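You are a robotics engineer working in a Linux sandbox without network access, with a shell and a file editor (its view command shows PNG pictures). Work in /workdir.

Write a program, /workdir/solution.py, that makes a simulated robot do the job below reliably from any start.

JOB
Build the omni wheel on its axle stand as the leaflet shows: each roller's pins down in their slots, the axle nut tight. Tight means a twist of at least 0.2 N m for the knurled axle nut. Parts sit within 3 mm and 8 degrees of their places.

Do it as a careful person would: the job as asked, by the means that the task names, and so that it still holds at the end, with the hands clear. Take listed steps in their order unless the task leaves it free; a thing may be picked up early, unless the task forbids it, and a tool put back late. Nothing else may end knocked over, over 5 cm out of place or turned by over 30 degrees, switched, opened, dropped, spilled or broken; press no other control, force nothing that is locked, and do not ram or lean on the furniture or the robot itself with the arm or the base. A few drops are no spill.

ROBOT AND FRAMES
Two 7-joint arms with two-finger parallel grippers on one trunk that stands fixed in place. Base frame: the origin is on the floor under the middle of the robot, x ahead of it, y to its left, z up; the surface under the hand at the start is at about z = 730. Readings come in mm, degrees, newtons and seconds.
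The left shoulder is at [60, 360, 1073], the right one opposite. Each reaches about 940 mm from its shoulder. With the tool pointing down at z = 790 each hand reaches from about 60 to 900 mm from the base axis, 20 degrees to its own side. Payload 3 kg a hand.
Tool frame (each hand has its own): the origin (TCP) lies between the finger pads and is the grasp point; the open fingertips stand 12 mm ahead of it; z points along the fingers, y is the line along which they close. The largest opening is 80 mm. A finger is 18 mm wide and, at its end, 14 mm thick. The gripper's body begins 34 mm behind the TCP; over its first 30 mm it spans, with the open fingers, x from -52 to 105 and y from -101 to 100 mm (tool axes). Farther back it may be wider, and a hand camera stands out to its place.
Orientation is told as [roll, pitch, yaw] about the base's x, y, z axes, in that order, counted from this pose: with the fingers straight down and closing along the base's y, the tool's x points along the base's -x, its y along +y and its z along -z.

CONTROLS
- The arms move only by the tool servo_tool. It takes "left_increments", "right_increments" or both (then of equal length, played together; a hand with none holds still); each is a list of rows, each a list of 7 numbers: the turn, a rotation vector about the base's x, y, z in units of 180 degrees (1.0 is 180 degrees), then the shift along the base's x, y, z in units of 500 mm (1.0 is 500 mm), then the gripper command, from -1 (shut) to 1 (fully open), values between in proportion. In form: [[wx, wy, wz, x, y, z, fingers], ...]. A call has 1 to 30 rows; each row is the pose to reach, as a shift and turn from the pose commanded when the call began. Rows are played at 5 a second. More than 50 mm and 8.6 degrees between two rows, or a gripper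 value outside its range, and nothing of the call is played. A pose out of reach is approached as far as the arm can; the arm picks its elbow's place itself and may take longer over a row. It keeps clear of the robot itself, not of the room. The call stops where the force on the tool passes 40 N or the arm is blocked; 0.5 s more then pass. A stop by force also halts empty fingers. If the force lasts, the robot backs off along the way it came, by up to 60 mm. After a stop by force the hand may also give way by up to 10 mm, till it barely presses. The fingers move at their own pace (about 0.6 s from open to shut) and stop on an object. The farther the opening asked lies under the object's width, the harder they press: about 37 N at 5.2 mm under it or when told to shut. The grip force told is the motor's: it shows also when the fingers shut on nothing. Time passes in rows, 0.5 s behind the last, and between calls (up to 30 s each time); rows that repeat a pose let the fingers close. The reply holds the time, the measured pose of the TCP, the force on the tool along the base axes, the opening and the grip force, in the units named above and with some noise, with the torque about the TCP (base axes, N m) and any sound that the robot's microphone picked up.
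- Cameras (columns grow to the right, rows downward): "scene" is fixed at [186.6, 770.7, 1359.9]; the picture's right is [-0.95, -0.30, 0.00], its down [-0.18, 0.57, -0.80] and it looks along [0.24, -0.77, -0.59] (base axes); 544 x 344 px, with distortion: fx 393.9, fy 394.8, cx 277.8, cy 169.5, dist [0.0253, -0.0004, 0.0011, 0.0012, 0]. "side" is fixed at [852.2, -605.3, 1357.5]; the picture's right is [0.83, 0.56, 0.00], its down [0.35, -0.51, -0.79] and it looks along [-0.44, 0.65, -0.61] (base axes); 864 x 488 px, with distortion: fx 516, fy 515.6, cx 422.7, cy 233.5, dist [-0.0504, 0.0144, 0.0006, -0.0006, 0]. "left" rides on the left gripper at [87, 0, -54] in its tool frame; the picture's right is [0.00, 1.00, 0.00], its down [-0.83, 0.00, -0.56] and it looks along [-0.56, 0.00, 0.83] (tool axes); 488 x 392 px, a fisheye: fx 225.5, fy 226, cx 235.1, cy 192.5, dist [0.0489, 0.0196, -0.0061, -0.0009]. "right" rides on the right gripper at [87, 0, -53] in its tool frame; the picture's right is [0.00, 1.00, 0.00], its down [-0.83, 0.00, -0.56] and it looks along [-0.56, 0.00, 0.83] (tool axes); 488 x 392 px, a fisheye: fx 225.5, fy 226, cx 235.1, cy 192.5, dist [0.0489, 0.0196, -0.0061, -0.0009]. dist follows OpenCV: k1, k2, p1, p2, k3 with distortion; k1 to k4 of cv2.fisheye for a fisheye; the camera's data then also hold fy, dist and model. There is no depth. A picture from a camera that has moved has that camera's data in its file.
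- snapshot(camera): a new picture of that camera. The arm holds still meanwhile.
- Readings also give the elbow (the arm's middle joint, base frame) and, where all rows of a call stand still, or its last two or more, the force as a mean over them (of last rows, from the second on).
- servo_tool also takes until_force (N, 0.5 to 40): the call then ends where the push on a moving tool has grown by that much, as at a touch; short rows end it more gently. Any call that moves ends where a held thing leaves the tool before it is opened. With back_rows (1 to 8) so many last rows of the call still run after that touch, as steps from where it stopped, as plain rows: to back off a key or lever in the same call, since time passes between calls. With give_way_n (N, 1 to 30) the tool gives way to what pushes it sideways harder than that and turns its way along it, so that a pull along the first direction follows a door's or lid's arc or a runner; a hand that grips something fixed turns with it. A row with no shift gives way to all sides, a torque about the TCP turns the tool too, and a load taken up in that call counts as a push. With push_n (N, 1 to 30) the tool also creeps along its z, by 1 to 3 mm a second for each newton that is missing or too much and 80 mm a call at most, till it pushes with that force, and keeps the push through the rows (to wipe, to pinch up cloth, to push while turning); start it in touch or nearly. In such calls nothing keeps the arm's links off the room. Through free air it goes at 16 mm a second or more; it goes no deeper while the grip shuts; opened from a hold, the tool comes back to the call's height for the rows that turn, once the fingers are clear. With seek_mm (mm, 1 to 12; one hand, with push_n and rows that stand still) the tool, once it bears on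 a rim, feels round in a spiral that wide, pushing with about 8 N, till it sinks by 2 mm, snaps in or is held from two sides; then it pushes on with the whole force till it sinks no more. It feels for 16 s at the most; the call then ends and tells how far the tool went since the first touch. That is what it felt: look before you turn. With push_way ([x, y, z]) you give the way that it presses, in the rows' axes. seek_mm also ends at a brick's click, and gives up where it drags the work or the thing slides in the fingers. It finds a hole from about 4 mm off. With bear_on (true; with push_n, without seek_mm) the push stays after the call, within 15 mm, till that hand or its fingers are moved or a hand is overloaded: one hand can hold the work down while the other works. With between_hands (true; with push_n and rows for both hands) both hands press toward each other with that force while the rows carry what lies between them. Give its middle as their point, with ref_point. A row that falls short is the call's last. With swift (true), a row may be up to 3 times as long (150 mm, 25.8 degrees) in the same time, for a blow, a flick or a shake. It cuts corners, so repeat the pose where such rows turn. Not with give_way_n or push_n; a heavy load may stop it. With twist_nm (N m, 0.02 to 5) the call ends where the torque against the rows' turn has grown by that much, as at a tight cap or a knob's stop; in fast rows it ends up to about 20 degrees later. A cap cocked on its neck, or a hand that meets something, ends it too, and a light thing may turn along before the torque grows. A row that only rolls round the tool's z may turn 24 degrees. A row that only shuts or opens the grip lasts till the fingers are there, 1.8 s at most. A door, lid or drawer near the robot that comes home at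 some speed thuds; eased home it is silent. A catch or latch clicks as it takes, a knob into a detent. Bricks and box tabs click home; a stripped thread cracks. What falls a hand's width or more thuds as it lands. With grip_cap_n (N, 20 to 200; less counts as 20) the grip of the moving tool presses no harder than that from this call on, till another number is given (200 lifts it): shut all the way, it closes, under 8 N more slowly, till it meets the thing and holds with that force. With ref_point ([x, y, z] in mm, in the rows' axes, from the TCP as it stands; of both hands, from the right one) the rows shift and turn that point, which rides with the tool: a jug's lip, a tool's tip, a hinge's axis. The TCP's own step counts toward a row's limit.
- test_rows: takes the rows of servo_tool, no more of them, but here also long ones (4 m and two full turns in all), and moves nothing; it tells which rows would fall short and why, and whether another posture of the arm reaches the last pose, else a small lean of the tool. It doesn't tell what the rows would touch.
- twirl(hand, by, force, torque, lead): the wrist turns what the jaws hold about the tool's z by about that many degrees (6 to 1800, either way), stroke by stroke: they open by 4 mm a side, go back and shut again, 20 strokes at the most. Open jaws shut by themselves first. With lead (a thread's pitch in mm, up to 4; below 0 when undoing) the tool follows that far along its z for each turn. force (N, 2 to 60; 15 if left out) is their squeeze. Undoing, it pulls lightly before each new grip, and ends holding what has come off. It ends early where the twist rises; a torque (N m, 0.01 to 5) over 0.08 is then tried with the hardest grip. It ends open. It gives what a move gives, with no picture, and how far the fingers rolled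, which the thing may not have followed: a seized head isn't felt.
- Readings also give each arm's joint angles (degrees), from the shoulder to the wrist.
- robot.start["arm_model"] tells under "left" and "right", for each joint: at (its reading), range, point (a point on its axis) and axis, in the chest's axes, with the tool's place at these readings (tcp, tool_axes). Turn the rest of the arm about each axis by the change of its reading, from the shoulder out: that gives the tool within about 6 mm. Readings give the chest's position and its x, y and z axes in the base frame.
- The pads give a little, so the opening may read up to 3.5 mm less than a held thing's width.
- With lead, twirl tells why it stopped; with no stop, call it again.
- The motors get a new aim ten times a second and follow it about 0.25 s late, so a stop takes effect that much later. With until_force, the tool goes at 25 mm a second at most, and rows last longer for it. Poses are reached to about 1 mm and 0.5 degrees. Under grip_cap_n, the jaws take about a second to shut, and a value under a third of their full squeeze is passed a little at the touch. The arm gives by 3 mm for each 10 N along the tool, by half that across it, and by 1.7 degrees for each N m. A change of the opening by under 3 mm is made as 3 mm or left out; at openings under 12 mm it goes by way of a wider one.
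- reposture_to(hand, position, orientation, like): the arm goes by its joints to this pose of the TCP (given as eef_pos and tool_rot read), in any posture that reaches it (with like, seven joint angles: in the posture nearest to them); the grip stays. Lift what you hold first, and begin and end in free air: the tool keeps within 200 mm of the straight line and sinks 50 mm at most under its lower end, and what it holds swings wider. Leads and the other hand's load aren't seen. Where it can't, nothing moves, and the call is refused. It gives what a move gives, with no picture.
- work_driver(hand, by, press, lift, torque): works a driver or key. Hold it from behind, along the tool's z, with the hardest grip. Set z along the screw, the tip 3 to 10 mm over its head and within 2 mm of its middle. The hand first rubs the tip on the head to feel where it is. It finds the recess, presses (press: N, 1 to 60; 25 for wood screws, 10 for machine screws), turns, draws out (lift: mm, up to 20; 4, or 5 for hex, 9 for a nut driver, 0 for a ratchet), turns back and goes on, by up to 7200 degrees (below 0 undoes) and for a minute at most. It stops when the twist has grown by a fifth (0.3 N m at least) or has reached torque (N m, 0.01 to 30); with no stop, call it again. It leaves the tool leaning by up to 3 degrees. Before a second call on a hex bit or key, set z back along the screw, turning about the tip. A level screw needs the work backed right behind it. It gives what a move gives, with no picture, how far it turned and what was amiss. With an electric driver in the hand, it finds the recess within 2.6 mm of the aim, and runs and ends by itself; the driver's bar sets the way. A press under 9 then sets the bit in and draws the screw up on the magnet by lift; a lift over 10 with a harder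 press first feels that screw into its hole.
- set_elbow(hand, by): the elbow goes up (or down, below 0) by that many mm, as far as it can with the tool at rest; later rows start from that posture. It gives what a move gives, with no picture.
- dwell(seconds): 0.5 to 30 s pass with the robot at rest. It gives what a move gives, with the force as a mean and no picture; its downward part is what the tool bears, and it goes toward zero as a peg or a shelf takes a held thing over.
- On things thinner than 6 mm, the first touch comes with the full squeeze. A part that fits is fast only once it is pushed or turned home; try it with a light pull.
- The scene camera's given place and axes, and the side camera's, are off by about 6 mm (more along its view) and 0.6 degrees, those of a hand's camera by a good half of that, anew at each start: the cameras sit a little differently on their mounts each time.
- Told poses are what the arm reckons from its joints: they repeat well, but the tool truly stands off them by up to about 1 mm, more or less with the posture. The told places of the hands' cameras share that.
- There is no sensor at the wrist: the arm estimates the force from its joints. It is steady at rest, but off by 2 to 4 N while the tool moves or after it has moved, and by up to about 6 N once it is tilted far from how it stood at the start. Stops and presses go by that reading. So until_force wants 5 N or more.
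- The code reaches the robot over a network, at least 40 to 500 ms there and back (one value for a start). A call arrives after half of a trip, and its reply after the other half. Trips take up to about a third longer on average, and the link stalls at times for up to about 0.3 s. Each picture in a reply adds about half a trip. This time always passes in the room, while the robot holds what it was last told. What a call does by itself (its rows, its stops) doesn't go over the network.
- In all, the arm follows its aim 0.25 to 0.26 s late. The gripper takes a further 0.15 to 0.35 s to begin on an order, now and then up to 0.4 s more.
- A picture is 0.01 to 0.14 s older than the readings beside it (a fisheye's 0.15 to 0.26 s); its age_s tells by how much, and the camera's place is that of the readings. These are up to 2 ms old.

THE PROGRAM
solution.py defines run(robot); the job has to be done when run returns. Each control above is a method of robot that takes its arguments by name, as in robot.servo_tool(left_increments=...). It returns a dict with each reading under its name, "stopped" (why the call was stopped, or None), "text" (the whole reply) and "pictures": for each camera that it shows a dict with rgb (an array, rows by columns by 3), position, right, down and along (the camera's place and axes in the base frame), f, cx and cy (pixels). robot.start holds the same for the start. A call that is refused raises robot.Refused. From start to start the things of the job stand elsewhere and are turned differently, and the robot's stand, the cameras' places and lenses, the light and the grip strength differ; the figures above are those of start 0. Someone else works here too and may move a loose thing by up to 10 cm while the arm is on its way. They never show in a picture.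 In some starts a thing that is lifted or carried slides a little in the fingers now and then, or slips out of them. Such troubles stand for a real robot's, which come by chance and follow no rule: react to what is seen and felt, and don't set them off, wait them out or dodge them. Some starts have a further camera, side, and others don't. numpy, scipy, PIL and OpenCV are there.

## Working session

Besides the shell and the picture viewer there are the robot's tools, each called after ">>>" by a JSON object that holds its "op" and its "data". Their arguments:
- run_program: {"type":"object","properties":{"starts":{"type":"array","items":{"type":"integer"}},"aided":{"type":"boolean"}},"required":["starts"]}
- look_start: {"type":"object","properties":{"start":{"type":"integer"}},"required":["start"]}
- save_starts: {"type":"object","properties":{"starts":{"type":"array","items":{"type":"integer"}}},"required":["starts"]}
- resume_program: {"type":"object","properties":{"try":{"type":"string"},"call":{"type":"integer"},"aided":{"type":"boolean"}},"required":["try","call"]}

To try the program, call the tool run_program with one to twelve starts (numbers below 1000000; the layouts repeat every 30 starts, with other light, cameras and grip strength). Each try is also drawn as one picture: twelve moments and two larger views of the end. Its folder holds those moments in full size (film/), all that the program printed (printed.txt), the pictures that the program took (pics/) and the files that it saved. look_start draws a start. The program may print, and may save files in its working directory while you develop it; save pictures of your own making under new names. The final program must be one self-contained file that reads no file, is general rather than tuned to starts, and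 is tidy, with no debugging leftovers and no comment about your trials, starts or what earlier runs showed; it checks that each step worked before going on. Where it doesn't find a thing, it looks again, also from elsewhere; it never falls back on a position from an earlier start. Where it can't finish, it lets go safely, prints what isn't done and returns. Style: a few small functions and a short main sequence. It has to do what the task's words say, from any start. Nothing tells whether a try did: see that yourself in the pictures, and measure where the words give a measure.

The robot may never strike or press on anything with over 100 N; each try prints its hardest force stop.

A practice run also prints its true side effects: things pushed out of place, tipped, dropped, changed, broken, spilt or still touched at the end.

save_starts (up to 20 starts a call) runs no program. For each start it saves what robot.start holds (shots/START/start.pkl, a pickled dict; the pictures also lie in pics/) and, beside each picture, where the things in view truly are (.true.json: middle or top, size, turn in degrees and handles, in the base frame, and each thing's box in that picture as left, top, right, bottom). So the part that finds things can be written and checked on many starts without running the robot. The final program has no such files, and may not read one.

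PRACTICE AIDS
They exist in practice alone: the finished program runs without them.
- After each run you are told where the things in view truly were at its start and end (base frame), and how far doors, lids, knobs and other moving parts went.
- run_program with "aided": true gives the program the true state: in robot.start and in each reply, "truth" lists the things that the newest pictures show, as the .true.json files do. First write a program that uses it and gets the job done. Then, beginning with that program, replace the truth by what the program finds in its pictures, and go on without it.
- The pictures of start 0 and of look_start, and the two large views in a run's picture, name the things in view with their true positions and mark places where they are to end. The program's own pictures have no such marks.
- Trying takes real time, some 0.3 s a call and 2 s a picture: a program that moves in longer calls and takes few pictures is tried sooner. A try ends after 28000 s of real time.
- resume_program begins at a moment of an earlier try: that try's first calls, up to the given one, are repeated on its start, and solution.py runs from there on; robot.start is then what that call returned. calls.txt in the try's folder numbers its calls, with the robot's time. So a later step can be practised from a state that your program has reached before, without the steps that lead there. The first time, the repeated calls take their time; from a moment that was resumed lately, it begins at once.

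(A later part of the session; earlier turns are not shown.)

>>> {"op": "run_program", "data": {"starts": [1,2,9,17,19,20,24,25,26,27,28,29], "aided": true}}

```text
start 1: the program ran to its end; ended at 873 s after 594 calls; force stops 0; side effects: none; picture: runs/028_start1/film.png
truly, at the start (base frame, mm): axle stand middle [466.0, -21.0, 785.0], turned -31.0 degrees; roller carrier middle [496.0, 293.0, 749.0], turned 76.0 degrees; double carrier middle [670.0, 296.0, 752.0], turned 53.0 degrees; spoked cover middle [697.0, 138.0, 750.0], turned 53.0 degrees; rubber roller middle [518.0, -131.0, 753.0], turned -90.0 degrees; rubber roller middle [518.0, -173.0, 753.0], turned -90.0 degrees; rubber roller middle [518.0, -215.0, 753.0], turned -90.0 degrees; rubber roller middle [517.0, -257.0, 753.0], turned -90.0 degrees; rubber roller middle [618.0, -131.0, 753.0], turned -90.0 degrees; rubber roller middle [618.0, -173.0, 753.0], turned -90.0 degrees; rubber roller middle [618.0, -215.0, 753.0], turned -90.0 degrees; rubber roller middle [617.0, -257.0, 753.0], turned -90.0 degrees; knurled axle nut middle [606.0, -350.0, 737.0], turned -54.0 degrees; blue project board middle [594.0, 9.0, 743.0], turned -90.0 degrees; servo horn pack middle [620.0, 470.0, 738.0], turned -12.0 degrees; omni wheel leaflet middle [913.0, -61.0, 863.0], turned -91.0 degrees
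truly, at the end (base frame, mm): axle stand middle [463.0, -17.0, 785.0], turned -73.0 degrees; roller carrier middle [463.0, -17.0, 771.0], turned 17.0 degrees; double carrier middle [463.0, -17.0, 788.0], turned -73.0 degrees; spoked cover middle [463.0, -17.0, 807.0], turned -73.0 degrees; rubber roller middle [501.0, -4.0, 774.0], turned -163.0 degrees; rubber roller middle [451.0, 21.0, 774.0], turned -73.0 degrees; rubber roller middle [475.0, -54.0, 774.0], turned 107.0 degrees; rubber roller middle [428.0, 2.0, 795.0], turned 152.0 degrees; rubber roller middle [426.0, -28.0, 774.0], turned -163.0 degrees; rubber roller middle [481.0, 19.0, 795.0], turned -118.0 degrees; rubber roller middle [444.0, -51.0, 795.0], turned -118.0 degrees; rubber roller middle [498.0, -34.0, 795.0], turned -28.0 degrees; knurled axle nut middle [463.0, -17.0, 822.0], turned -102.0 degrees; brown mailer right front ear middle [460.0, 645.0, 731.0], turned to -0.0 degrees (shut 90.0, open 0.0); brown mailer right outer wall middle [547.0, 635.0, 731.0], turned to -0.0 degrees (shut 90.0, open 0.0); brown mailer right wall top middle [547.0, 600.0, 731.0], turned to 0.0 degrees (shut 90.0, open 0.0)
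truly, parts that move: brown mailer right inner wall turns from 90 (shut) to 0 (open) degrees: 0 at the start, 0 to 0 on the way, 0 at the end; brown mailer right front ear turns from 90 (shut) to 0 (open) degrees: -0 at the start, -0 to -0 on the way, -0 at the end; brown mailer right outer wall turns from 90 (shut) to 0 (open) degrees: -0 at the start, -0 to -0 on the way, -0 at the end; brown mailer right wall top turns from 90 (shut) to 0 (open) degrees: 0 at the start, 0 to 0 on the way, 0 at the end
The wheel is built and its nut is tight.

start 2: the program ran to its end; ended at 1144 s after 708 calls; force stops 0; side effects: none; picture: runs/028_start2/film.png
truly, at the start (base frame, mm): axle stand middle [343.0, 326.0, 785.0], turned 10.0 degrees; roller carrier middle [491.0, 197.0, 749.0], turned 172.0 degrees; double carrier middle [478.0, 400.0, 752.0], turned -170.0 degrees; spoked cover middle [610.0, 298.0, 750.0], turned -84.0 degrees; rubber roller middle [403.0, -52.0, 753.0], turned -90.0 degrees; rubber roller middle [402.0, -94.0, 753.0], turned -90.0 degrees; rubber roller middle [402.0, -136.0, 753.0], turned -90.0 degrees; rubber roller middle [402.0, -178.0, 753.0], turned -90.0 degrees; rubber roller middle [503.0, -52.0, 753.0], turned -90.0 degrees; rubber roller middle [502.0, -94.0, 753.0], turned -90.0 degrees; rubber roller middle [502.0, -136.0, 753.0], turned -90.0 degrees; rubber roller middle [502.0, -178.0, 753.0], turned -90.0 degrees; knurled axle nut middle [635.0, 181.0, 749.0], turned -147.0 degrees; servo horn pack middle [520.0, 570.0, 738.0], turned -12.0 degrees; omni wheel leaflet middle [791.0, 221.0, 863.0], turned -92.0 degrees; brown mailer right inner wall middle [447.0, 666.0, 731.0], turned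 to 0.0 degrees (shut 90.0, open 0.0)
truly, at the end (base frame, mm): axle stand middle [350.0, 327.0, 785.0], turned -56.0 degrees; roller carrier middle [350.0, 327.0, 771.0], turned -146.0 degrees; double carrier middle [350.0, 327.0, 788.0], turned -146.0 degrees; spoked cover middle [350.0, 327.0, 807.0], turned -56.0 degrees; rubber roller middle [383.0, 348.0, 774.0], turned -146.0 degrees; rubber roller middle [318.0, 304.0, 774.0], turned -146.0 degrees; rubber roller middle [358.0, 365.0, 795.0], turned -101.0 degrees; rubber roller middle [343.0, 287.0, 795.0], turned -101.0 degrees; rubber roller middle [328.0, 359.0, 774.0], turned 124.0 degrees; rubber roller middle [372.0, 294.0, 774.0], turned -56.0 degrees; rubber roller middle [312.0, 333.0, 795.0], turned 169.0 degrees; rubber roller middle [389.0, 319.0, 795.0], turned -11.0 degrees; knurled axle nut middle [350.0, 327.0, 822.0], turned 145.0 degrees; brown mailer right inner wall middle [447.0, 666.0, 731.0], turned to 0.0 degrees (shut 90.0, open 0.0); brown mailer right wall top middle [447.0, 700.0, 731.0], turned to 0.0 degrees (shut 90.0, open 0.0); servo horn pack middle [520.0, 570.0, 738.0], turned -12.0 degrees
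truly, parts that move: brown mailer right inner wall turns from 90 (shut) to 0 (open) degrees: 0 at the start, 0 to 0 on the way, 0 at the end; brown mailer right wall top turns from 90 (shut) to 0 (open) degrees: 0 at the start, 0 to 0 on the way, 0 at the end
mounting the roller carrier: it slipped out of the fingers
The wheel is built and its nut is tight.

start 9: the program ran to its end; ended at 1301 s after 700 calls; force stops 0; side effects: none; picture: runs/028_start9/film.png
truly, at the start (base frame, mm): axle stand middle [614.0, 275.0, 785.0], turned 137.0 degrees; roller carrier middle [490.0, 352.0, 749.0], turned 9.0 degrees; double carrier middle [584.0, 89.0, 752.0], turned -90.0 degrees; spoked cover middle [384.0, 209.0, 750.0], turned -143.0 degrees; rubber roller middle [413.0, -57.0, 753.0], turned -91.0 degrees; rubber roller middle [413.0, -99.0, 753.0], turned -91.0 degrees; rubber roller middle [412.0, -141.0, 753.0], turned -91.0 degrees; rubber roller middle [411.0, -183.0, 753.0], turned -91.0 degrees; rubber roller middle [513.0, -58.0, 753.0], turned -91.0 degrees; rubber roller middle [513.0, -100.0, 753.0], turned -91.0 degrees; rubber roller middle [512.0, -142.0, 753.0], turned -91.0 degrees; rubber roller middle [511.0, -184.0, 753.0], turned -91.0 degrees; knurled axle nut middle [337.0, -10.0, 749.0], turned 116.0 degrees; servo horn pack middle [520.0, 570.0, 738.0], turned -12.0 degrees; blue project board middle [490.0, 82.0, 743.0], turned -91.0 degrees; boxed gyro board middle [600.0, 635.0, 738.0], turned -96.0 degrees
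truly, at the end (base frame, mm): axle stand middle [611.0, 274.0, 785.0], turned 108.0 degrees; roller carrier middle [611.0, 274.0, 771.0], turned -73.0 degrees; double carrier middle [611.0, 274.0, 788.0], turned 17.0 degrees; spoked cover middle [611.0, 274.0, 807.0], turned -73.0 degrees; rubber roller middle [599.0, 312.0, 774.0], turned -73.0 degrees; rubber roller middle [622.0, 236.0, 774.0], turned -73.0 degrees; rubber roller middle [576.0, 292.0, 795.0], turned -28.0 degrees; rubber roller middle [645.0, 255.0, 795.0], turned 152.0 degrees; rubber roller middle [649.0, 285.0, 774.0], turned -163.0 degrees; rubber roller middle [574.0, 262.0, 774.0], turned 17.0 degrees; rubber roller middle [629.0, 309.0, 795.0], turned -118.0 degrees; rubber roller middle [592.0, 239.0, 795.0], turned -118.0 degrees; knurled axle nut middle [611.0, 274.0, 822.0], turned 132.0 degrees; brown mailer right inner wall middle [447.0, 666.0, 731.0], turned to 0.0 degrees (shut 90.0, open 0.0); servo horn pack middle [520.0, 570.0, 738.0], turned -12.0 degrees; brown mailer right front ear middle [360.0, 745.0, 731.0], turned to -0.0 degrees (shut 90.0, open 0.0)
truly, parts that move: brown mailer right inner wall turns from 90 (shut) to 0 (open) degrees: 0 at the start, 0 to 0 on the way, 0 at the end; brown mailer right front ear turns from 90 (shut) to 0 (open) degrees: -0 at the start, -0 to -0 on the way, -0 at the end; brown mailer right wall top turns from 90 (shut) to 0 (open) degrees: 0 at the start, 0 to 0 on the way, 0 at the end
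mounting the double carrier: it slipped out of the fingers
mounting the cover: it slipped out of the fingers
mounting the axle nut: it isn't where it was
mounting the axle nut: the hand can't get there
The wheel is built and its nut is tight.

start 17: the program ran to its end; ended at 961 s after 582 calls; force stops 0; side effects: none; picture: runs/028_start17/film.png
truly, at the start (base frame, mm): axle stand middle [545.0, 86.0, 785.0], turned 167.0 degrees; roller carrier middle [378.0, 183.0, 749.0], turned 28.0 degrees; double carrier middle [461.0, 407.0, 750.0], turned 135.0 degrees; spoked cover middle [524.0, 228.0, 750.0], turned -172.0 degrees; rubber roller middle [408.0, -67.0, 753.0], turned -91.0 degrees; rubber roller middle [408.0, -109.0, 753.0], turned -91.0 degrees; rubber roller middle [407.0, -151.0, 753.0], turned -91.0 degrees; rubber roller middle [407.0, -193.0, 753.0], turned -91.0 degrees; rubber roller middle [508.0, -68.0, 753.0], turned -91.0 degrees; rubber roller middle [508.0, -110.0, 753.0], turned -91.0 degrees; rubber roller middle [507.0, -152.0, 753.0], turned -91.0 degrees; rubber roller middle [507.0, -194.0, 753.0], turned -91.0 degrees; knurled axle nut middle [635.0, -64.0, 749.0], turned -9.0 degrees; blue project board middle [485.0, 72.0, 743.0], turned -91.0 degrees; omni wheel leaflet middle [800.0, 109.0, 863.0], turned -85.0 degrees; servo horn pack middle [520.0, 520.0, 738.0], turned -12.0 degrees
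truly, at the end (base frame, mm): axle stand middle [553.0, 80.0, 785.0], turned 64.0 degrees; roller carrier middle [553.0, 79.0, 771.0], turned -117.0 degrees; double carrier middle [553.0, 79.0, 788.0], turned -27.0 degrees; spoked cover middle [553.0, 79.0, 807.0], turned 63.0 degrees; rubber roller middle [518.0, 96.0, 774.0], turned 153.0 degrees; rubber roller middle [536.0, 43.0, 774.0], turned -116.0 degrees; rubber roller middle [541.0, 116.0, 795.0], turned -72.0 degrees; rubber roller middle [566.0, 41.0, 795.0], turned 108.0 degrees; rubber roller middle [588.0, 61.0, 774.0], turned 153.0 degrees; rubber roller middle [571.0, 114.0, 774.0], turned 63.0 degrees; rubber roller middle [591.0, 91.0, 795.0], turned -162.0 degrees; rubber roller middle [516.0, 66.0, 795.0], turned -162.0 degrees; knurled axle nut middle [553.0, 80.0, 822.0], turned -127.0 degrees; brown mailer right inner wall middle [447.0, 616.0, 731.0], turned to 0.0 degrees (shut 90.0, open 0.0); brown mailer right wall top middle [447.0, 650.0, 731.0], turned to 0.0 degrees (shut 90.0, open 0.0); brown mailer right outer wall middle [447.0, 685.0, 731.0], turned to -0.0 degrees (shut 90.0, open 0.0)
truly, parts that move: brown mailer right inner wall turns from 90 (shut) to 0 (open) degrees: 0 at the start, 0 to 0 on the way, 0 at the end; brown mailer right wall top turns from 90 (shut) to 0 (open) degrees: 0 at the start, 0 to 0 on the way, 0 at the end; brown mailer right outer wall turns from 90 (shut) to 0 (open) degrees: -0 at the start, -0 to -0 on the way, -0 at the end
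mounting the roller: it doesn't sit in its seat
The wheel is built and its nut is tight.

start 19: the program ran to its end; ended at 1071 s after 621 calls; force stops 0; side effects: none; picture: runs/028_start19/film.png
truly, at the start (base frame, mm): axle stand middle [340.0, 67.0, 785.0], turned -110.0 degrees; roller carrier middle [297.0, 269.0, 749.0], turned 63.0 degrees; double carrier middle [377.0, 417.0, 751.0], turned 104.0 degrees; spoked cover middle [565.0, -10.0, 750.0], turned 7.0 degrees; rubber roller middle [368.0, -52.0, 753.0], turned -89.0 degrees; rubber roller middle [369.0, -94.0, 753.0], turned -89.0 degrees; rubber roller middle [370.0, -136.0, 753.0], turned -89.0 degrees; rubber roller middle [370.0, -178.0, 753.0], turned -89.0 degrees; rubber roller middle [468.0, -51.0, 753.0], turned -89.0 degrees; rubber roller middle [469.0, -93.0, 753.0], turned -89.0 degrees; rubber roller middle [470.0, -135.0, 753.0], turned -89.0 degrees; rubber roller middle [470.0, -177.0, 753.0], turned -89.0 degrees; knurled axle nut middle [273.0, -60.0, 740.0], turned -92.0 degrees; omni wheel leaflet middle [762.0, 24.0, 863.0], turned -98.0 degrees; blue project board middle [441.0, 89.0, 743.0], turned -89.0 degrees; red plug middle [584.0, -660.0, 735.0], turned 90.0 degrees
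truly, at the end (base frame, mm): axle stand middle [345.0, 64.0, 785.0], turned -122.0 degrees; roller carrier middle [345.0, 64.0, 771.0], turned -31.0 degrees; double carrier middle [345.0, 64.0, 788.0], turned 59.0 degrees; spoked cover middle [345.0, 64.0, 807.0], turned 59.0 degrees; rubber roller middle [378.0, 43.0, 774.0], turned -31.0 degrees; rubber roller middle [366.0, 97.0, 774.0], turned -121.0 degrees; rubber roller middle [384.0, 73.0, 795.0], turned -167.0 degrees; rubber roller middle [307.0, 54.0, 795.0], turned -166.0 degrees; rubber roller middle [311.0, 84.0, 774.0], turned 149.0 degrees; rubber roller middle [325.0, 30.0, 774.0], turned -121.0 degrees; rubber roller middle [336.0, 102.0, 795.0], turned -76.0 degrees; rubber roller middle [355.0, 25.0, 795.0], turned -76.0 degrees; knurled axle nut middle [345.0, 64.0, 822.0], turned -99.0 degrees; brown mailer right inner wall middle [397.0, 616.0, 731.0], turned to 0.0 degrees (shut 90.0, open 0.0); brown mailer right wall top middle [397.0, 650.0, 731.0], turned to 0.0 degrees (shut 90.0, open 0.0); brown mailer right outer wall middle [397.0, 685.0, 731.0], turned to -0.0 degrees (shut 90.0, open 0.0)
truly, parts that move: brown mailer right inner wall turns from 90 (shut) to 0 (open) degrees: 0 at the start, 0 to 0 on the way, 0 at the end; brown mailer right wall top turns from 90 (shut) to 0 (open) degrees: 0 at the start, 0 to 0 on the way, 0 at the end; brown mailer right outer wall turns from 90 (shut) to 0 (open) degrees: -0 at the start, -0 to -0 on the way, -0 at the end
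mounting the roller: it slipped out of the fingers
mounting the axle nut: it slipped out of the fingers
The wheel is built and its nut is tight.

start 20: the program ran to its end; ended at 878 s after 585 calls; force stops 0; side effects: none; picture: runs/028_start20/film.png
truly, at the start (base frame, mm): axle stand middle [294.0, 102.0, 785.0], turned -172.0 degrees; roller carrier middle [363.0, 253.0, 749.0], turned 173.0 degrees; double carrier middle [519.0, 306.0, 752.0], turned -152.0 degrees; spoked cover middle [503.0, 152.0, 750.0], turned -174.0 degrees; rubber roller middle [351.0, 1.0, 753.0], turned -91.0 degrees; rubber roller middle [350.0, -41.0, 753.0], turned -91.0 degrees; rubber roller middle [350.0, -83.0, 753.0], turned -91.0 degrees; rubber roller middle [349.0, -125.0, 753.0], turned -91.0 degrees; rubber roller middle [451.0, 0.0, 753.0], turned -91.0 degrees; rubber roller middle [450.0, -42.0, 753.0], turned -91.0 degrees; rubber roller middle [450.0, -84.0, 753.0], turned -91.0 degrees; rubber roller middle [449.0, -126.0, 753.0], turned -91.0 degrees; knurled axle nut middle [500.0, -117.0, 749.0], turned 14.0 degrees; omni wheel leaflet middle [708.0, 131.0, 863.0], turned -90.0 degrees; blue project board middle [427.0, 140.0, 743.0], turned -91.0 degrees; servo horn pack middle [470.0, 570.0, 738.0], turned -12.0 degrees
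truly, at the end (base frame, mm): axle stand middle [287.0, 107.0, 785.0], turned 97.0 degrees; roller carrier middle [287.0, 107.0, 771.0], turned 98.0 degrees; double carrier middle [287.0, 107.0, 788.0], turned 98.0 degrees; spoked cover middle [287.0, 107.0, 807.0], turned -172.0 degrees; rubber roller middle [292.0, 69.0, 774.0], turned -82.0 degrees; rubber roller middle [326.0, 113.0, 774.0], turned -172.0 degrees; rubber roller middle [248.0, 102.0, 774.0], turned -172.0 degrees; rubber roller middle [310.0, 139.0, 795.0], turned -127.0 degrees; rubber roller middle [281.0, 147.0, 774.0], turned 98.0 degrees; rubber roller middle [319.0, 84.0, 795.0], turned 143.0 degrees; rubber roller middle [255.0, 131.0, 795.0], turned 143.0 degrees; rubber roller middle [263.0, 76.0, 795.0], turned -127.0 degrees; knurled axle nut middle [287.0, 107.0, 822.0], turned 7.0 degrees; servo horn pack middle [470.0, 570.0, 738.0], turned -12.0 degrees; brown mailer right inner wall middle [397.0, 666.0, 731.0], turned to 0.0 degrees (shut 90.0, open 0.0); boxed gyro board middle [550.0, 635.0, 738.0], turned -96.0 degrees
truly, parts that move: brown mailer right inner wall turns from 90 (shut) to 0 (open) degrees: 0 at the start, 0 to 0 on the way, 0 at the end
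The wheel is built and its nut is tight.

start 24: the program ran to its end; ended at 1130 s after 670 calls; force stops 0; side effects: none; picture: runs/028_start24/film.png
truly, at the start (base frame, mm): axle stand middle [266.0, -27.0, 785.0], turned -94.0 degrees; roller carrier middle [540.0, 245.0, 749.0], turned -3.0 degrees; double carrier middle [417.0, 365.0, 748.0], turned 81.0 degrees; spoked cover middle [554.0, -42.0, 750.0], turned -171.0 degrees; rubber roller middle [343.0, -121.0, 753.0], turned -90.0 degrees; rubber roller middle [343.0, -163.0, 753.0], turned -90.0 degrees; rubber roller middle [344.0, -205.0, 753.0], turned -90.0 degrees; rubber roller middle [344.0, -247.0, 753.0], turned -90.0 degrees; rubber roller middle [443.0, -120.0, 753.0], turned -90.0 degrees; rubber roller middle [443.0, -162.0, 753.0], turned -90.0 degrees; rubber roller middle [444.0, -204.0, 753.0], turned -90.0 degrees; rubber roller middle [444.0, -246.0, 753.0], turned -90.0 degrees; knurled axle nut middle [377.0, 244.0, 749.0], turned -14.0 degrees; omni wheel leaflet middle [735.0, 17.0, 863.0], turned -90.0 degrees; blue project board middle [418.0, 20.0, 743.0], turned -90.0 degrees; servo horn pack middle [470.0, 470.0, 738.0], turned -12.0 degrees
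truly, at the end (base frame, mm): axle stand middle [270.0, -28.0, 785.0], turned -134.0 degrees; roller carrier middle [270.0, -28.0, 771.0], turned -134.0 degrees; double carrier middle [270.0, -28.0, 788.0], turned -134.0 degrees; spoked cover middle [270.0, -28.0, 807.0], turned 46.0 degrees; rubber roller middle [298.0, -56.0, 774.0], turned 136.0 degrees; rubber roller middle [298.0, 0.0, 774.0], turned -135.0 degrees; rubber roller middle [242.0, 0.0, 774.0], turned -44.0 degrees; rubber roller middle [270.0, 11.0, 795.0], turned -89.0 degrees; rubber roller middle [243.0, -57.0, 774.0], turned -135.0 degrees; rubber roller middle [310.0, -28.0, 795.0], turned -179.0 degrees; rubber roller middle [231.0, -29.0, 795.0], turned -179.0 degrees; rubber roller middle [271.0, -68.0, 795.0], turned 91.0 degrees; knurled axle nut middle [270.0, -28.0, 822.0], turned -80.0 degrees; brown mailer right outer wall middle [397.0, 635.0, 731.0], turned to -0.0 degrees (shut 90.0, open 0.0); brown mailer right wall top middle [397.0, 600.0, 731.0], turned to 0.0 degrees (shut 90.0, open 0.0); brown mailer right inner wall middle [397.0, 566.0, 731.0], turned to 0.0 degrees (shut 90.0, open 0.0)
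truly, parts that move: brown mailer right wall top turns from 90 (shut) to 0 (open) degrees: 0 at the start, 0 to 0 on the way, 0 at the end; brown mailer right inner wall turns from 90 (shut) to 0 (open) degrees: 0 at the start, 0 to 0 on the way, 0 at the end; brown mailer right outer wall turns from 90 (shut) to 0 (open) degrees: -0 at the start, -0 to -0 on the way, -0 at the end
mounting the roller: it doesn't sit in its seat
mounting the double carrier: it slipped out of the fingers
mounting the roller: it doesn't sit in its seat
The wheel is built and its nut is tight.

start 25: the program ran to its end; ended at 955 s after 615 calls; force stops 0; side effects: none; picture: runs/028_start25/film.png
truly, at the start (base frame, mm): axle stand middle [390.0, -25.0, 785.0], turned -6.0 degrees; roller carrier middle [583.0, -31.0, 749.0], turned 12.0 degrees; double carrier middle [544.0, 329.0, 751.0], turned 70.0 degrees; spoked cover middle [642.0, 160.0, 750.0], turned 171.0 degrees; rubber roller middle [444.0, -138.0, 753.0], turned -90.0 degrees; rubber roller middle [444.0, -180.0, 753.0], turned -90.0 degrees; rubber roller middle [445.0, -222.0, 753.0], turned -90.0 degrees; rubber roller middle [445.0, -264.0, 753.0], turned -90.0 degrees; rubber roller middle [544.0, -137.0, 753.0], turned -90.0 degrees; rubber roller middle [544.0, -179.0, 753.0], turned -90.0 degrees; rubber roller middle [545.0, -221.0, 753.0], turned -90.0 degrees; rubber roller middle [545.0, -263.0, 753.0], turned -90.0 degrees; knurled axle nut middle [653.0, -133.0, 749.0], turned -21.0 degrees; blue project board middle [518.0, 3.0, 743.0], turned -90.0 degrees; omni wheel leaflet middle [872.0, -63.0, 863.0], turned -90.0 degrees; servo horn pack middle [570.0, 470.0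, 738.0], turned -12.0 degrees
truly, at the end (base frame, mm): axle stand middle [390.0, -27.0, 785.0], turned -15.0 degrees; roller carrier middle [390.0, -27.0, 771.0], turned 76.0 degrees; double carrier middle [390.0, -27.0, 788.0], turned -14.0 degrees; spoked cover middle [390.0, -27.0, 807.0], turned 166.0 degrees; rubber roller middle [429.0, -36.0, 774.0], turned -13.0 degrees; rubber roller middle [400.0, 11.0, 774.0], turned -104.0 degrees; rubber roller middle [381.0, -66.0, 774.0], turned -104.0 degrees; rubber roller middle [370.0, 6.0, 795.0], turned -59.0 degrees; rubber roller middle [352.0, -18.0, 774.0], turned 166.0 degrees; rubber roller middle [424.0, -7.0, 795.0], turned -149.0 degrees; rubber roller middle [357.0, -48.0, 795.0], turned 31.0 degrees; rubber roller middle [411.0, -61.0, 795.0], turned -59.0 degrees; knurled axle nut middle [390.0, -27.0, 822.0], turned 15.0 degrees; brown mailer right front ear middle [410.0, 645.0, 731.0], turned to -0.0 degrees (shut 90.0, open 0.0); brown mailer right outer wall middle [497.0, 635.0, 731.0], turned to -0.0 degrees (shut 90.0, open 0.0); brown mailer right wall top middle [497.0, 600.0, 731.0], turned to 0.0 degrees (shut 90.0, open 0.0)
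truly, parts that move: brown mailer right inner wall turns from 90 (shut) to 0 (open) degrees: 0 at the start, 0 to 0 on the way, 0 at the end; brown mailer right front ear turns from 90 (shut) to 0 (open) degrees: -0 at the start, -0 to -0 on the way, -0 at the end; brown mailer right outer wall turns from 90 (shut) to 0 (open) degrees: -0 at the start, -0 to -0 on the way, -0 at the end; brown mailer right wall top turns from 90 (shut) to 0 (open) degrees: 0 at the start, 0 to 0 on the way, 0 at the end
The wheel is built and its nut is tight.

start 26: the program ran to its end; ended at 828 s after 550 calls; force stops 0; side effects: none; picture: runs/028_start26/film.png
truly, at the start (base frame, mm): axle stand middle [600.0, 51.0, 785.0], turned 175.0 degrees; roller carrier middle [470.0, 230.0, 749.0], turned 17.0 degrees; double carrier middle [546.0, 419.0, 749.0], turned -85.0 degrees; spoked cover middle [651.0, 286.0, 750.0], turned -111.0 degrees; rubber roller middle [508.0, -62.0, 753.0], turned -90.0 degrees; rubber roller middle [508.0, -104.0, 753.0], turned -90.0 degrees; rubber roller middle [508.0, -146.0, 753.0], turned -90.0 degrees; rubber roller middle [507.0, -188.0, 753.0], turned -90.0 degrees; rubber roller middle [608.0, -63.0, 753.0], turned -90.0 degrees; rubber roller middle [608.0, -105.0, 753.0], turned -90.0 degrees; rubber roller middle [608.0, -147.0, 753.0], turned -90.0 degrees; rubber roller middle [607.0, -189.0, 753.0], turned -90.0 degrees; knurled axle nut middle [474.0, -4.0, 749.0], turned 166.0 degrees; blue project board middle [584.0, 78.0, 743.0], turned -90.0 degrees; omni wheel leaflet middle [891.0, 136.0, 863.0], turned -83.0 degrees; servo horn pack middle [620.0, 520.0, 738.0], turned -12.0 degrees
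truly, at the end (base frame, mm): axle stand middle [602.0, 55.0, 785.0], turned 132.0 degrees; roller carrier middle [602.0, 55.0, 771.0], turned -46.0 degrees; double carrier middle [602.0, 55.0, 788.0], turned -136.0 degrees; spoked cover middle [602.0, 55.0, 807.0], turned -136.0 degrees; rubber roller middle [574.0, 83.0, 774.0], turned 134.0 degrees; rubber roller middle [629.0, 27.0, 774.0], turned -46.0 degrees; rubber roller middle [563.0, 56.0, 795.0], turned -1.0 degrees; rubber roller middle [641.0, 54.0, 795.0], turned -1.0 degrees; rubber roller middle [630.0, 82.0, 774.0], turned -136.0 degrees; rubber roller middle [574.0, 28.0, 774.0], turned -136.0 degrees; rubber roller middle [603.0, 94.0, 795.0], turned -91.0 degrees; rubber roller middle [602.0, 16.0, 795.0], turned -91.0 degrees; knurled axle nut middle [602.0, 55.0, 822.0], turned 91.0 degrees; brown mailer right front ear middle [460.0, 695.0, 731.0], turned to -0.0 degrees (shut 90.0, open 0.0); brown mailer right inner wall middle [547.0, 616.0, 731.0], turned to 0.0 degrees (shut 90.0, open 0.0); brown mailer right wall top middle [547.0, 650.0, 731.0], turned to 0.0 degrees (shut 90.0, open 0.0)
truly, parts that move: brown mailer right inner wall turns from 90 (shut) to 0 (open) degrees: 0 at the start, 0 to 0 on the way, 0 at the end; brown mailer right front ear turns from 90 (shut) to 0 (open) degrees: -0 at the start, -0 to -0 on the way, -0 at the end; brown mailer right wall top turns from 90 (shut) to 0 (open) degrees: 0 at the start, 0 to 0 on the way, 0 at the end
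The wheel is built and its nut is tight.

start 27: the program ran to its end; ended at 1100 s after 638 calls; force stops 0; side effects: none; picture: runs/028_start27/film.png
truly, at the start (base frame, mm): axle stand middle [562.0, -2.0, 785.0], turned 163.0 degrees; roller carrier middle [301.0, 50.0, 749.0], turned -168.0 degrees; double carrier middle [482.0, 210.0, 752.0], turned 105.0 degrees; spoked cover middle [295.0, -87.0, 750.0], turned -102.0 degrees; rubber roller middle [347.0, -199.0, 753.0], turned -92.0 degrees; rubber roller middle [345.0, -241.0, 753.0], turned -92.0 degrees; rubber roller middle [344.0, -283.0, 753.0], turned -92.0 degrees; rubber roller middle [342.0, -325.0, 753.0], turned -92.0 degrees; rubber roller middle [447.0, -203.0, 753.0], turned -92.0 degrees; rubber roller middle [445.0, -245.0, 753.0], turned -92.0 degrees; rubber roller middle [444.0, -287.0, 753.0], turned -92.0 degrees; rubber roller middle [442.0, -329.0, 753.0], turned -92.0 degrees; knurled axle nut middle [553.0, -250.0, 749.0], turned -68.0 degrees; omni wheel leaflet middle [775.0, -57.0, 863.0], turned -100.0 degrees; blue project board middle [427.0, -62.0, 743.0], turned -92.0 degrees
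truly, at the end (base frame, mm): axle stand middle [564.0, 3.0, 785.0], turned 45.0 degrees; roller carrier middle [564.0, 3.0, 771.0], turned 136.0 degrees; double carrier middle [564.0, 3.0, 788.0], turned -44.0 degrees; spoked cover middle [564.0, 3.0, 807.0], turned -134.0 degrees; rubber roller middle [591.0, 32.0, 774.0], turned -134.0 degrees; rubber roller middle [565.0, -36.0, 795.0], turned 91.0 degrees; rubber roller middle [564.0, 43.0, 795.0], turned -89.0 degrees; rubber roller middle [525.0, 3.0, 795.0], turned -179.0 degrees; rubber roller middle [537.0, -25.0, 774.0], turned 46.0 degrees; rubber roller middle [593.0, -24.0, 774.0], turned 136.0 degrees; rubber roller middle [536.0, 30.0, 774.0], turned 136.0 degrees; rubber roller middle [604.0, 4.0, 795.0], turned -179.0 degrees; knurled axle nut middle [564.0, 3.0, 822.0], turned 145.0 degrees; red plug middle [584.0, -760.0, 735.0], turned 90.0 degrees; yellow plug middle [576.0, -816.0, 735.0], turned 90.0 degrees; blue plug middle [568.0, -872.0, 735.0], turned 90.0 degrees
truly, parts that move: brown mailer right inner wall turns from 90 (shut) to 0 (open) degrees: 0 at the start, 0 to 0 on the way, 0 at the end; brown mailer right outer wall turns from 90 (shut) to 0 (open) degrees: -0 at the start, -0 to -0 on the way, -0 at the end; brown mailer right back ear turns from 90 (shut) to 0 (open) degrees: 0 at the start, 0 to 0 on the way, 0 at the end; brown mailer right lid wing turns from 90 (shut) to 0 (open) degrees: 0 at the start, 0 to 0 on the way, 0 at the end; brown mailer right wall top turns from 90 (shut) to 0 (open) degrees: 0 at the start, 0 to 0 on the way, 0 at the end
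mounting the roller: it slipped out of the fingers
mounting the roller: it slipped out of the fingers
The wheel is built and its nut is tight.

start 28: the program ran to its end; ended at 954 s after 578 calls; force stops 0; side effects: none; picture: runs/028_start28/film.png
truly, at the start (base frame, mm): axle stand middle [396.0, -6.0, 785.0], turned 102.0 degrees; roller carrier middle [326.0, 156.0, 749.0], turned -15.0 degrees; double carrier middle [467.0, 391.0, 749.0], turned -53.0 degrees; spoked cover middle [539.0, 133.0, 750.0], turned -25.0 degrees; rubber roller middle [349.0, -89.0, 753.0], turned -91.0 degrees; rubber roller middle [348.0, -131.0, 753.0], turned -91.0 degrees; rubber roller middle [347.0, -173.0, 753.0], turned -91.0 degrees; rubber roller middle [346.0, -215.0, 753.0], turned -91.0 degrees; rubber roller middle [449.0, -92.0, 753.0], turned -91.0 degrees; rubber roller middle [448.0, -134.0, 753.0], turned -91.0 degrees; rubber roller middle [447.0, -176.0, 753.0], turned -91.0 degrees; rubber roller middle [445.0, -218.0, 753.0], turned -91.0 degrees; knurled axle nut middle [266.0, -159.0, 749.0], turned 125.0 degrees; omni wheel leaflet middle [756.0, 193.0, 863.0], turned -88.0 degrees; blue project board middle [427.0, 49.0, 743.0], turned -91.0 degrees; red plug middle [584.0, -610.0, 735.0], turned 90.0 degrees
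truly, at the end (base frame, mm): axle stand middle [404.0, -8.0, 785.0], turned 72.0 degrees; roller carrier middle [405.0, -9.0, 771.0], turned -109.0 degrees; double carrier middle [404.0, -8.0, 788.0], turned -109.0 degrees; spoked cover middle [404.0, -8.0, 807.0], turned -19.0 degrees; rubber roller middle [442.0, -22.0, 774.0], turned -20.0 degrees; rubber roller middle [367.0, 4.0, 774.0], turned 161.0 degrees; rubber roller middle [440.0, 9.0, 795.0], turned -154.0 degrees; rubber roller middle [370.0, -26.0, 795.0], turned -154.0 degrees; rubber roller middle [418.0, 28.0, 774.0], turned -109.0 degrees; rubber roller middle [392.0, -46.0, 774.0], turned -109.0 degrees; rubber roller middle [387.0, 27.0, 795.0], turned -64.0 degrees; rubber roller middle [422.0, -44.0, 795.0], turned 116.0 degrees; knurled axle nut middle [404.0, -8.0, 822.0], turned 98.0 degrees; servo horn pack middle [470.0, 570.0, 738.0], turned -12.0 degrees; brown mailer right inner wall middle [397.0, 666.0, 731.0], turned to 0.0 degrees (shut 90.0, open 0.0); brown mailer right wall top middle [397.0, 700.0, 731.0], turned to 0.0 degrees (shut 90.0, open 0.0)
truly, parts that move: brown mailer right inner wall turns from 90 (shut) to 0 (open) degrees: 0 at the start, 0 to 0 on the way, 0 at the end; brown mailer right wall top turns from 90 (shut) to 0 (open) degrees: 0 at the start, 0 to 0 on the way, 0 at the end
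The wheel is built and its nut is tight.

start 29: the program ran to its end; ended at 888 s after 547 calls; force stops 0; side effects: none; picture: runs/028_start29/film.png
truly, at the start (base frame, mm): axle stand middle [511.0, 156.0, 785.0], turned 143.0 degrees; roller carrier middle [646.0, 165.0, 749.0], turned 67.0 degrees; double carrier middle [530.0, 461.0, 752.0], turned 17.0 degrees; spoked cover middle [677.0, 426.0, 750.0], turned -40.0 degrees; rubber roller middle [496.0, 26.0, 753.0], turned -91.0 degrees; rubber roller middle [495.0, -16.0, 753.0], turned -91.0 degrees; rubber roller middle [494.0, -58.0, 753.0], turned -91.0 degrees; rubber roller middle [493.0, -100.0, 753.0], turned -91.0 degrees; rubber roller middle [596.0, 24.0, 753.0], turned -91.0 degrees; rubber roller middle [595.0, -18.0, 753.0], turned -91.0 degrees; rubber roller middle [594.0, -60.0, 753.0], turned -91.0 degrees; rubber roller middle [593.0, -102.0, 753.0], turned -91.0 degrees; knurled axle nut middle [429.0, 45.0, 749.0], turned -126.0 degrees; servo horn pack middle [620.0, 570.0, 738.0], turned -12.0 degrees; blue project board middle [574.0, 165.0, 743.0], turned -91.0 degrees; brown mailer right inner wall middle [547.0, 666.0, 731.0], turned to 0.0 degrees (shut 90.0, open 0.0)
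truly, at the end (base frame, mm): axle stand middle [505.0, 155.0, 785.0], turned 116.0 degrees; roller carrier middle [504.0, 156.0, 771.0], turned 26.0 degrees; double carrier middle [504.0, 156.0, 788.0], turned 26.0 degrees; spoked cover middle [504.0, 156.0, 807.0], turned -64.0 degrees; rubber roller middle [521.0, 120.0, 774.0], turned -64.0 degrees; rubber roller middle [487.0, 191.0, 774.0], turned -65.0 degrees; rubber roller middle [541.0, 143.0, 795.0], turned 161.0 degrees; rubber roller middle [467.0, 169.0, 795.0], turned -19.0 degrees; rubber roller middle [539.0, 173.0, 774.0], turned -154.0 degrees; rubber roller middle [468.0, 139.0, 774.0], turned 26.0 degrees; rubber roller middle [517.0, 193.0, 795.0], turned -109.0 degrees; rubber roller middle [491.0, 119.0, 795.0], turned -109.0 degrees; knurled axle nut middle [505.0, 155.0, 822.0], turned 159.0 degrees; brown mailer right front ear middle [460.0, 745.0, 731.0], turned to -0.0 degrees (shut 90.0, open 0.0); brown mailer right inner wall middle [547.0, 666.0, 731.0], turned to 0.0 degrees (shut 90.0, open 0.0); brown mailer right wall top middle [547.0, 700.0, 731.0], turned to 0.0 degrees (shut 90.0, open 0.0)
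truly, parts that move: brown mailer right inner wall turns from 90 (shut) to 0 (open) degrees: 0 at the start, 0 to 0 on the way, 0 at the end; brown mailer right front ear turns from 90 (shut) to 0 (open) degrees: -0 at the start, -0 to -0 on the way, -0 at the end; brown mailer right wall top turns from 90 (shut) to 0 (open) degrees: 0 at the start, 0 to 0 on the way, 0 at the end
The wheel is built and its nut is tight.
```

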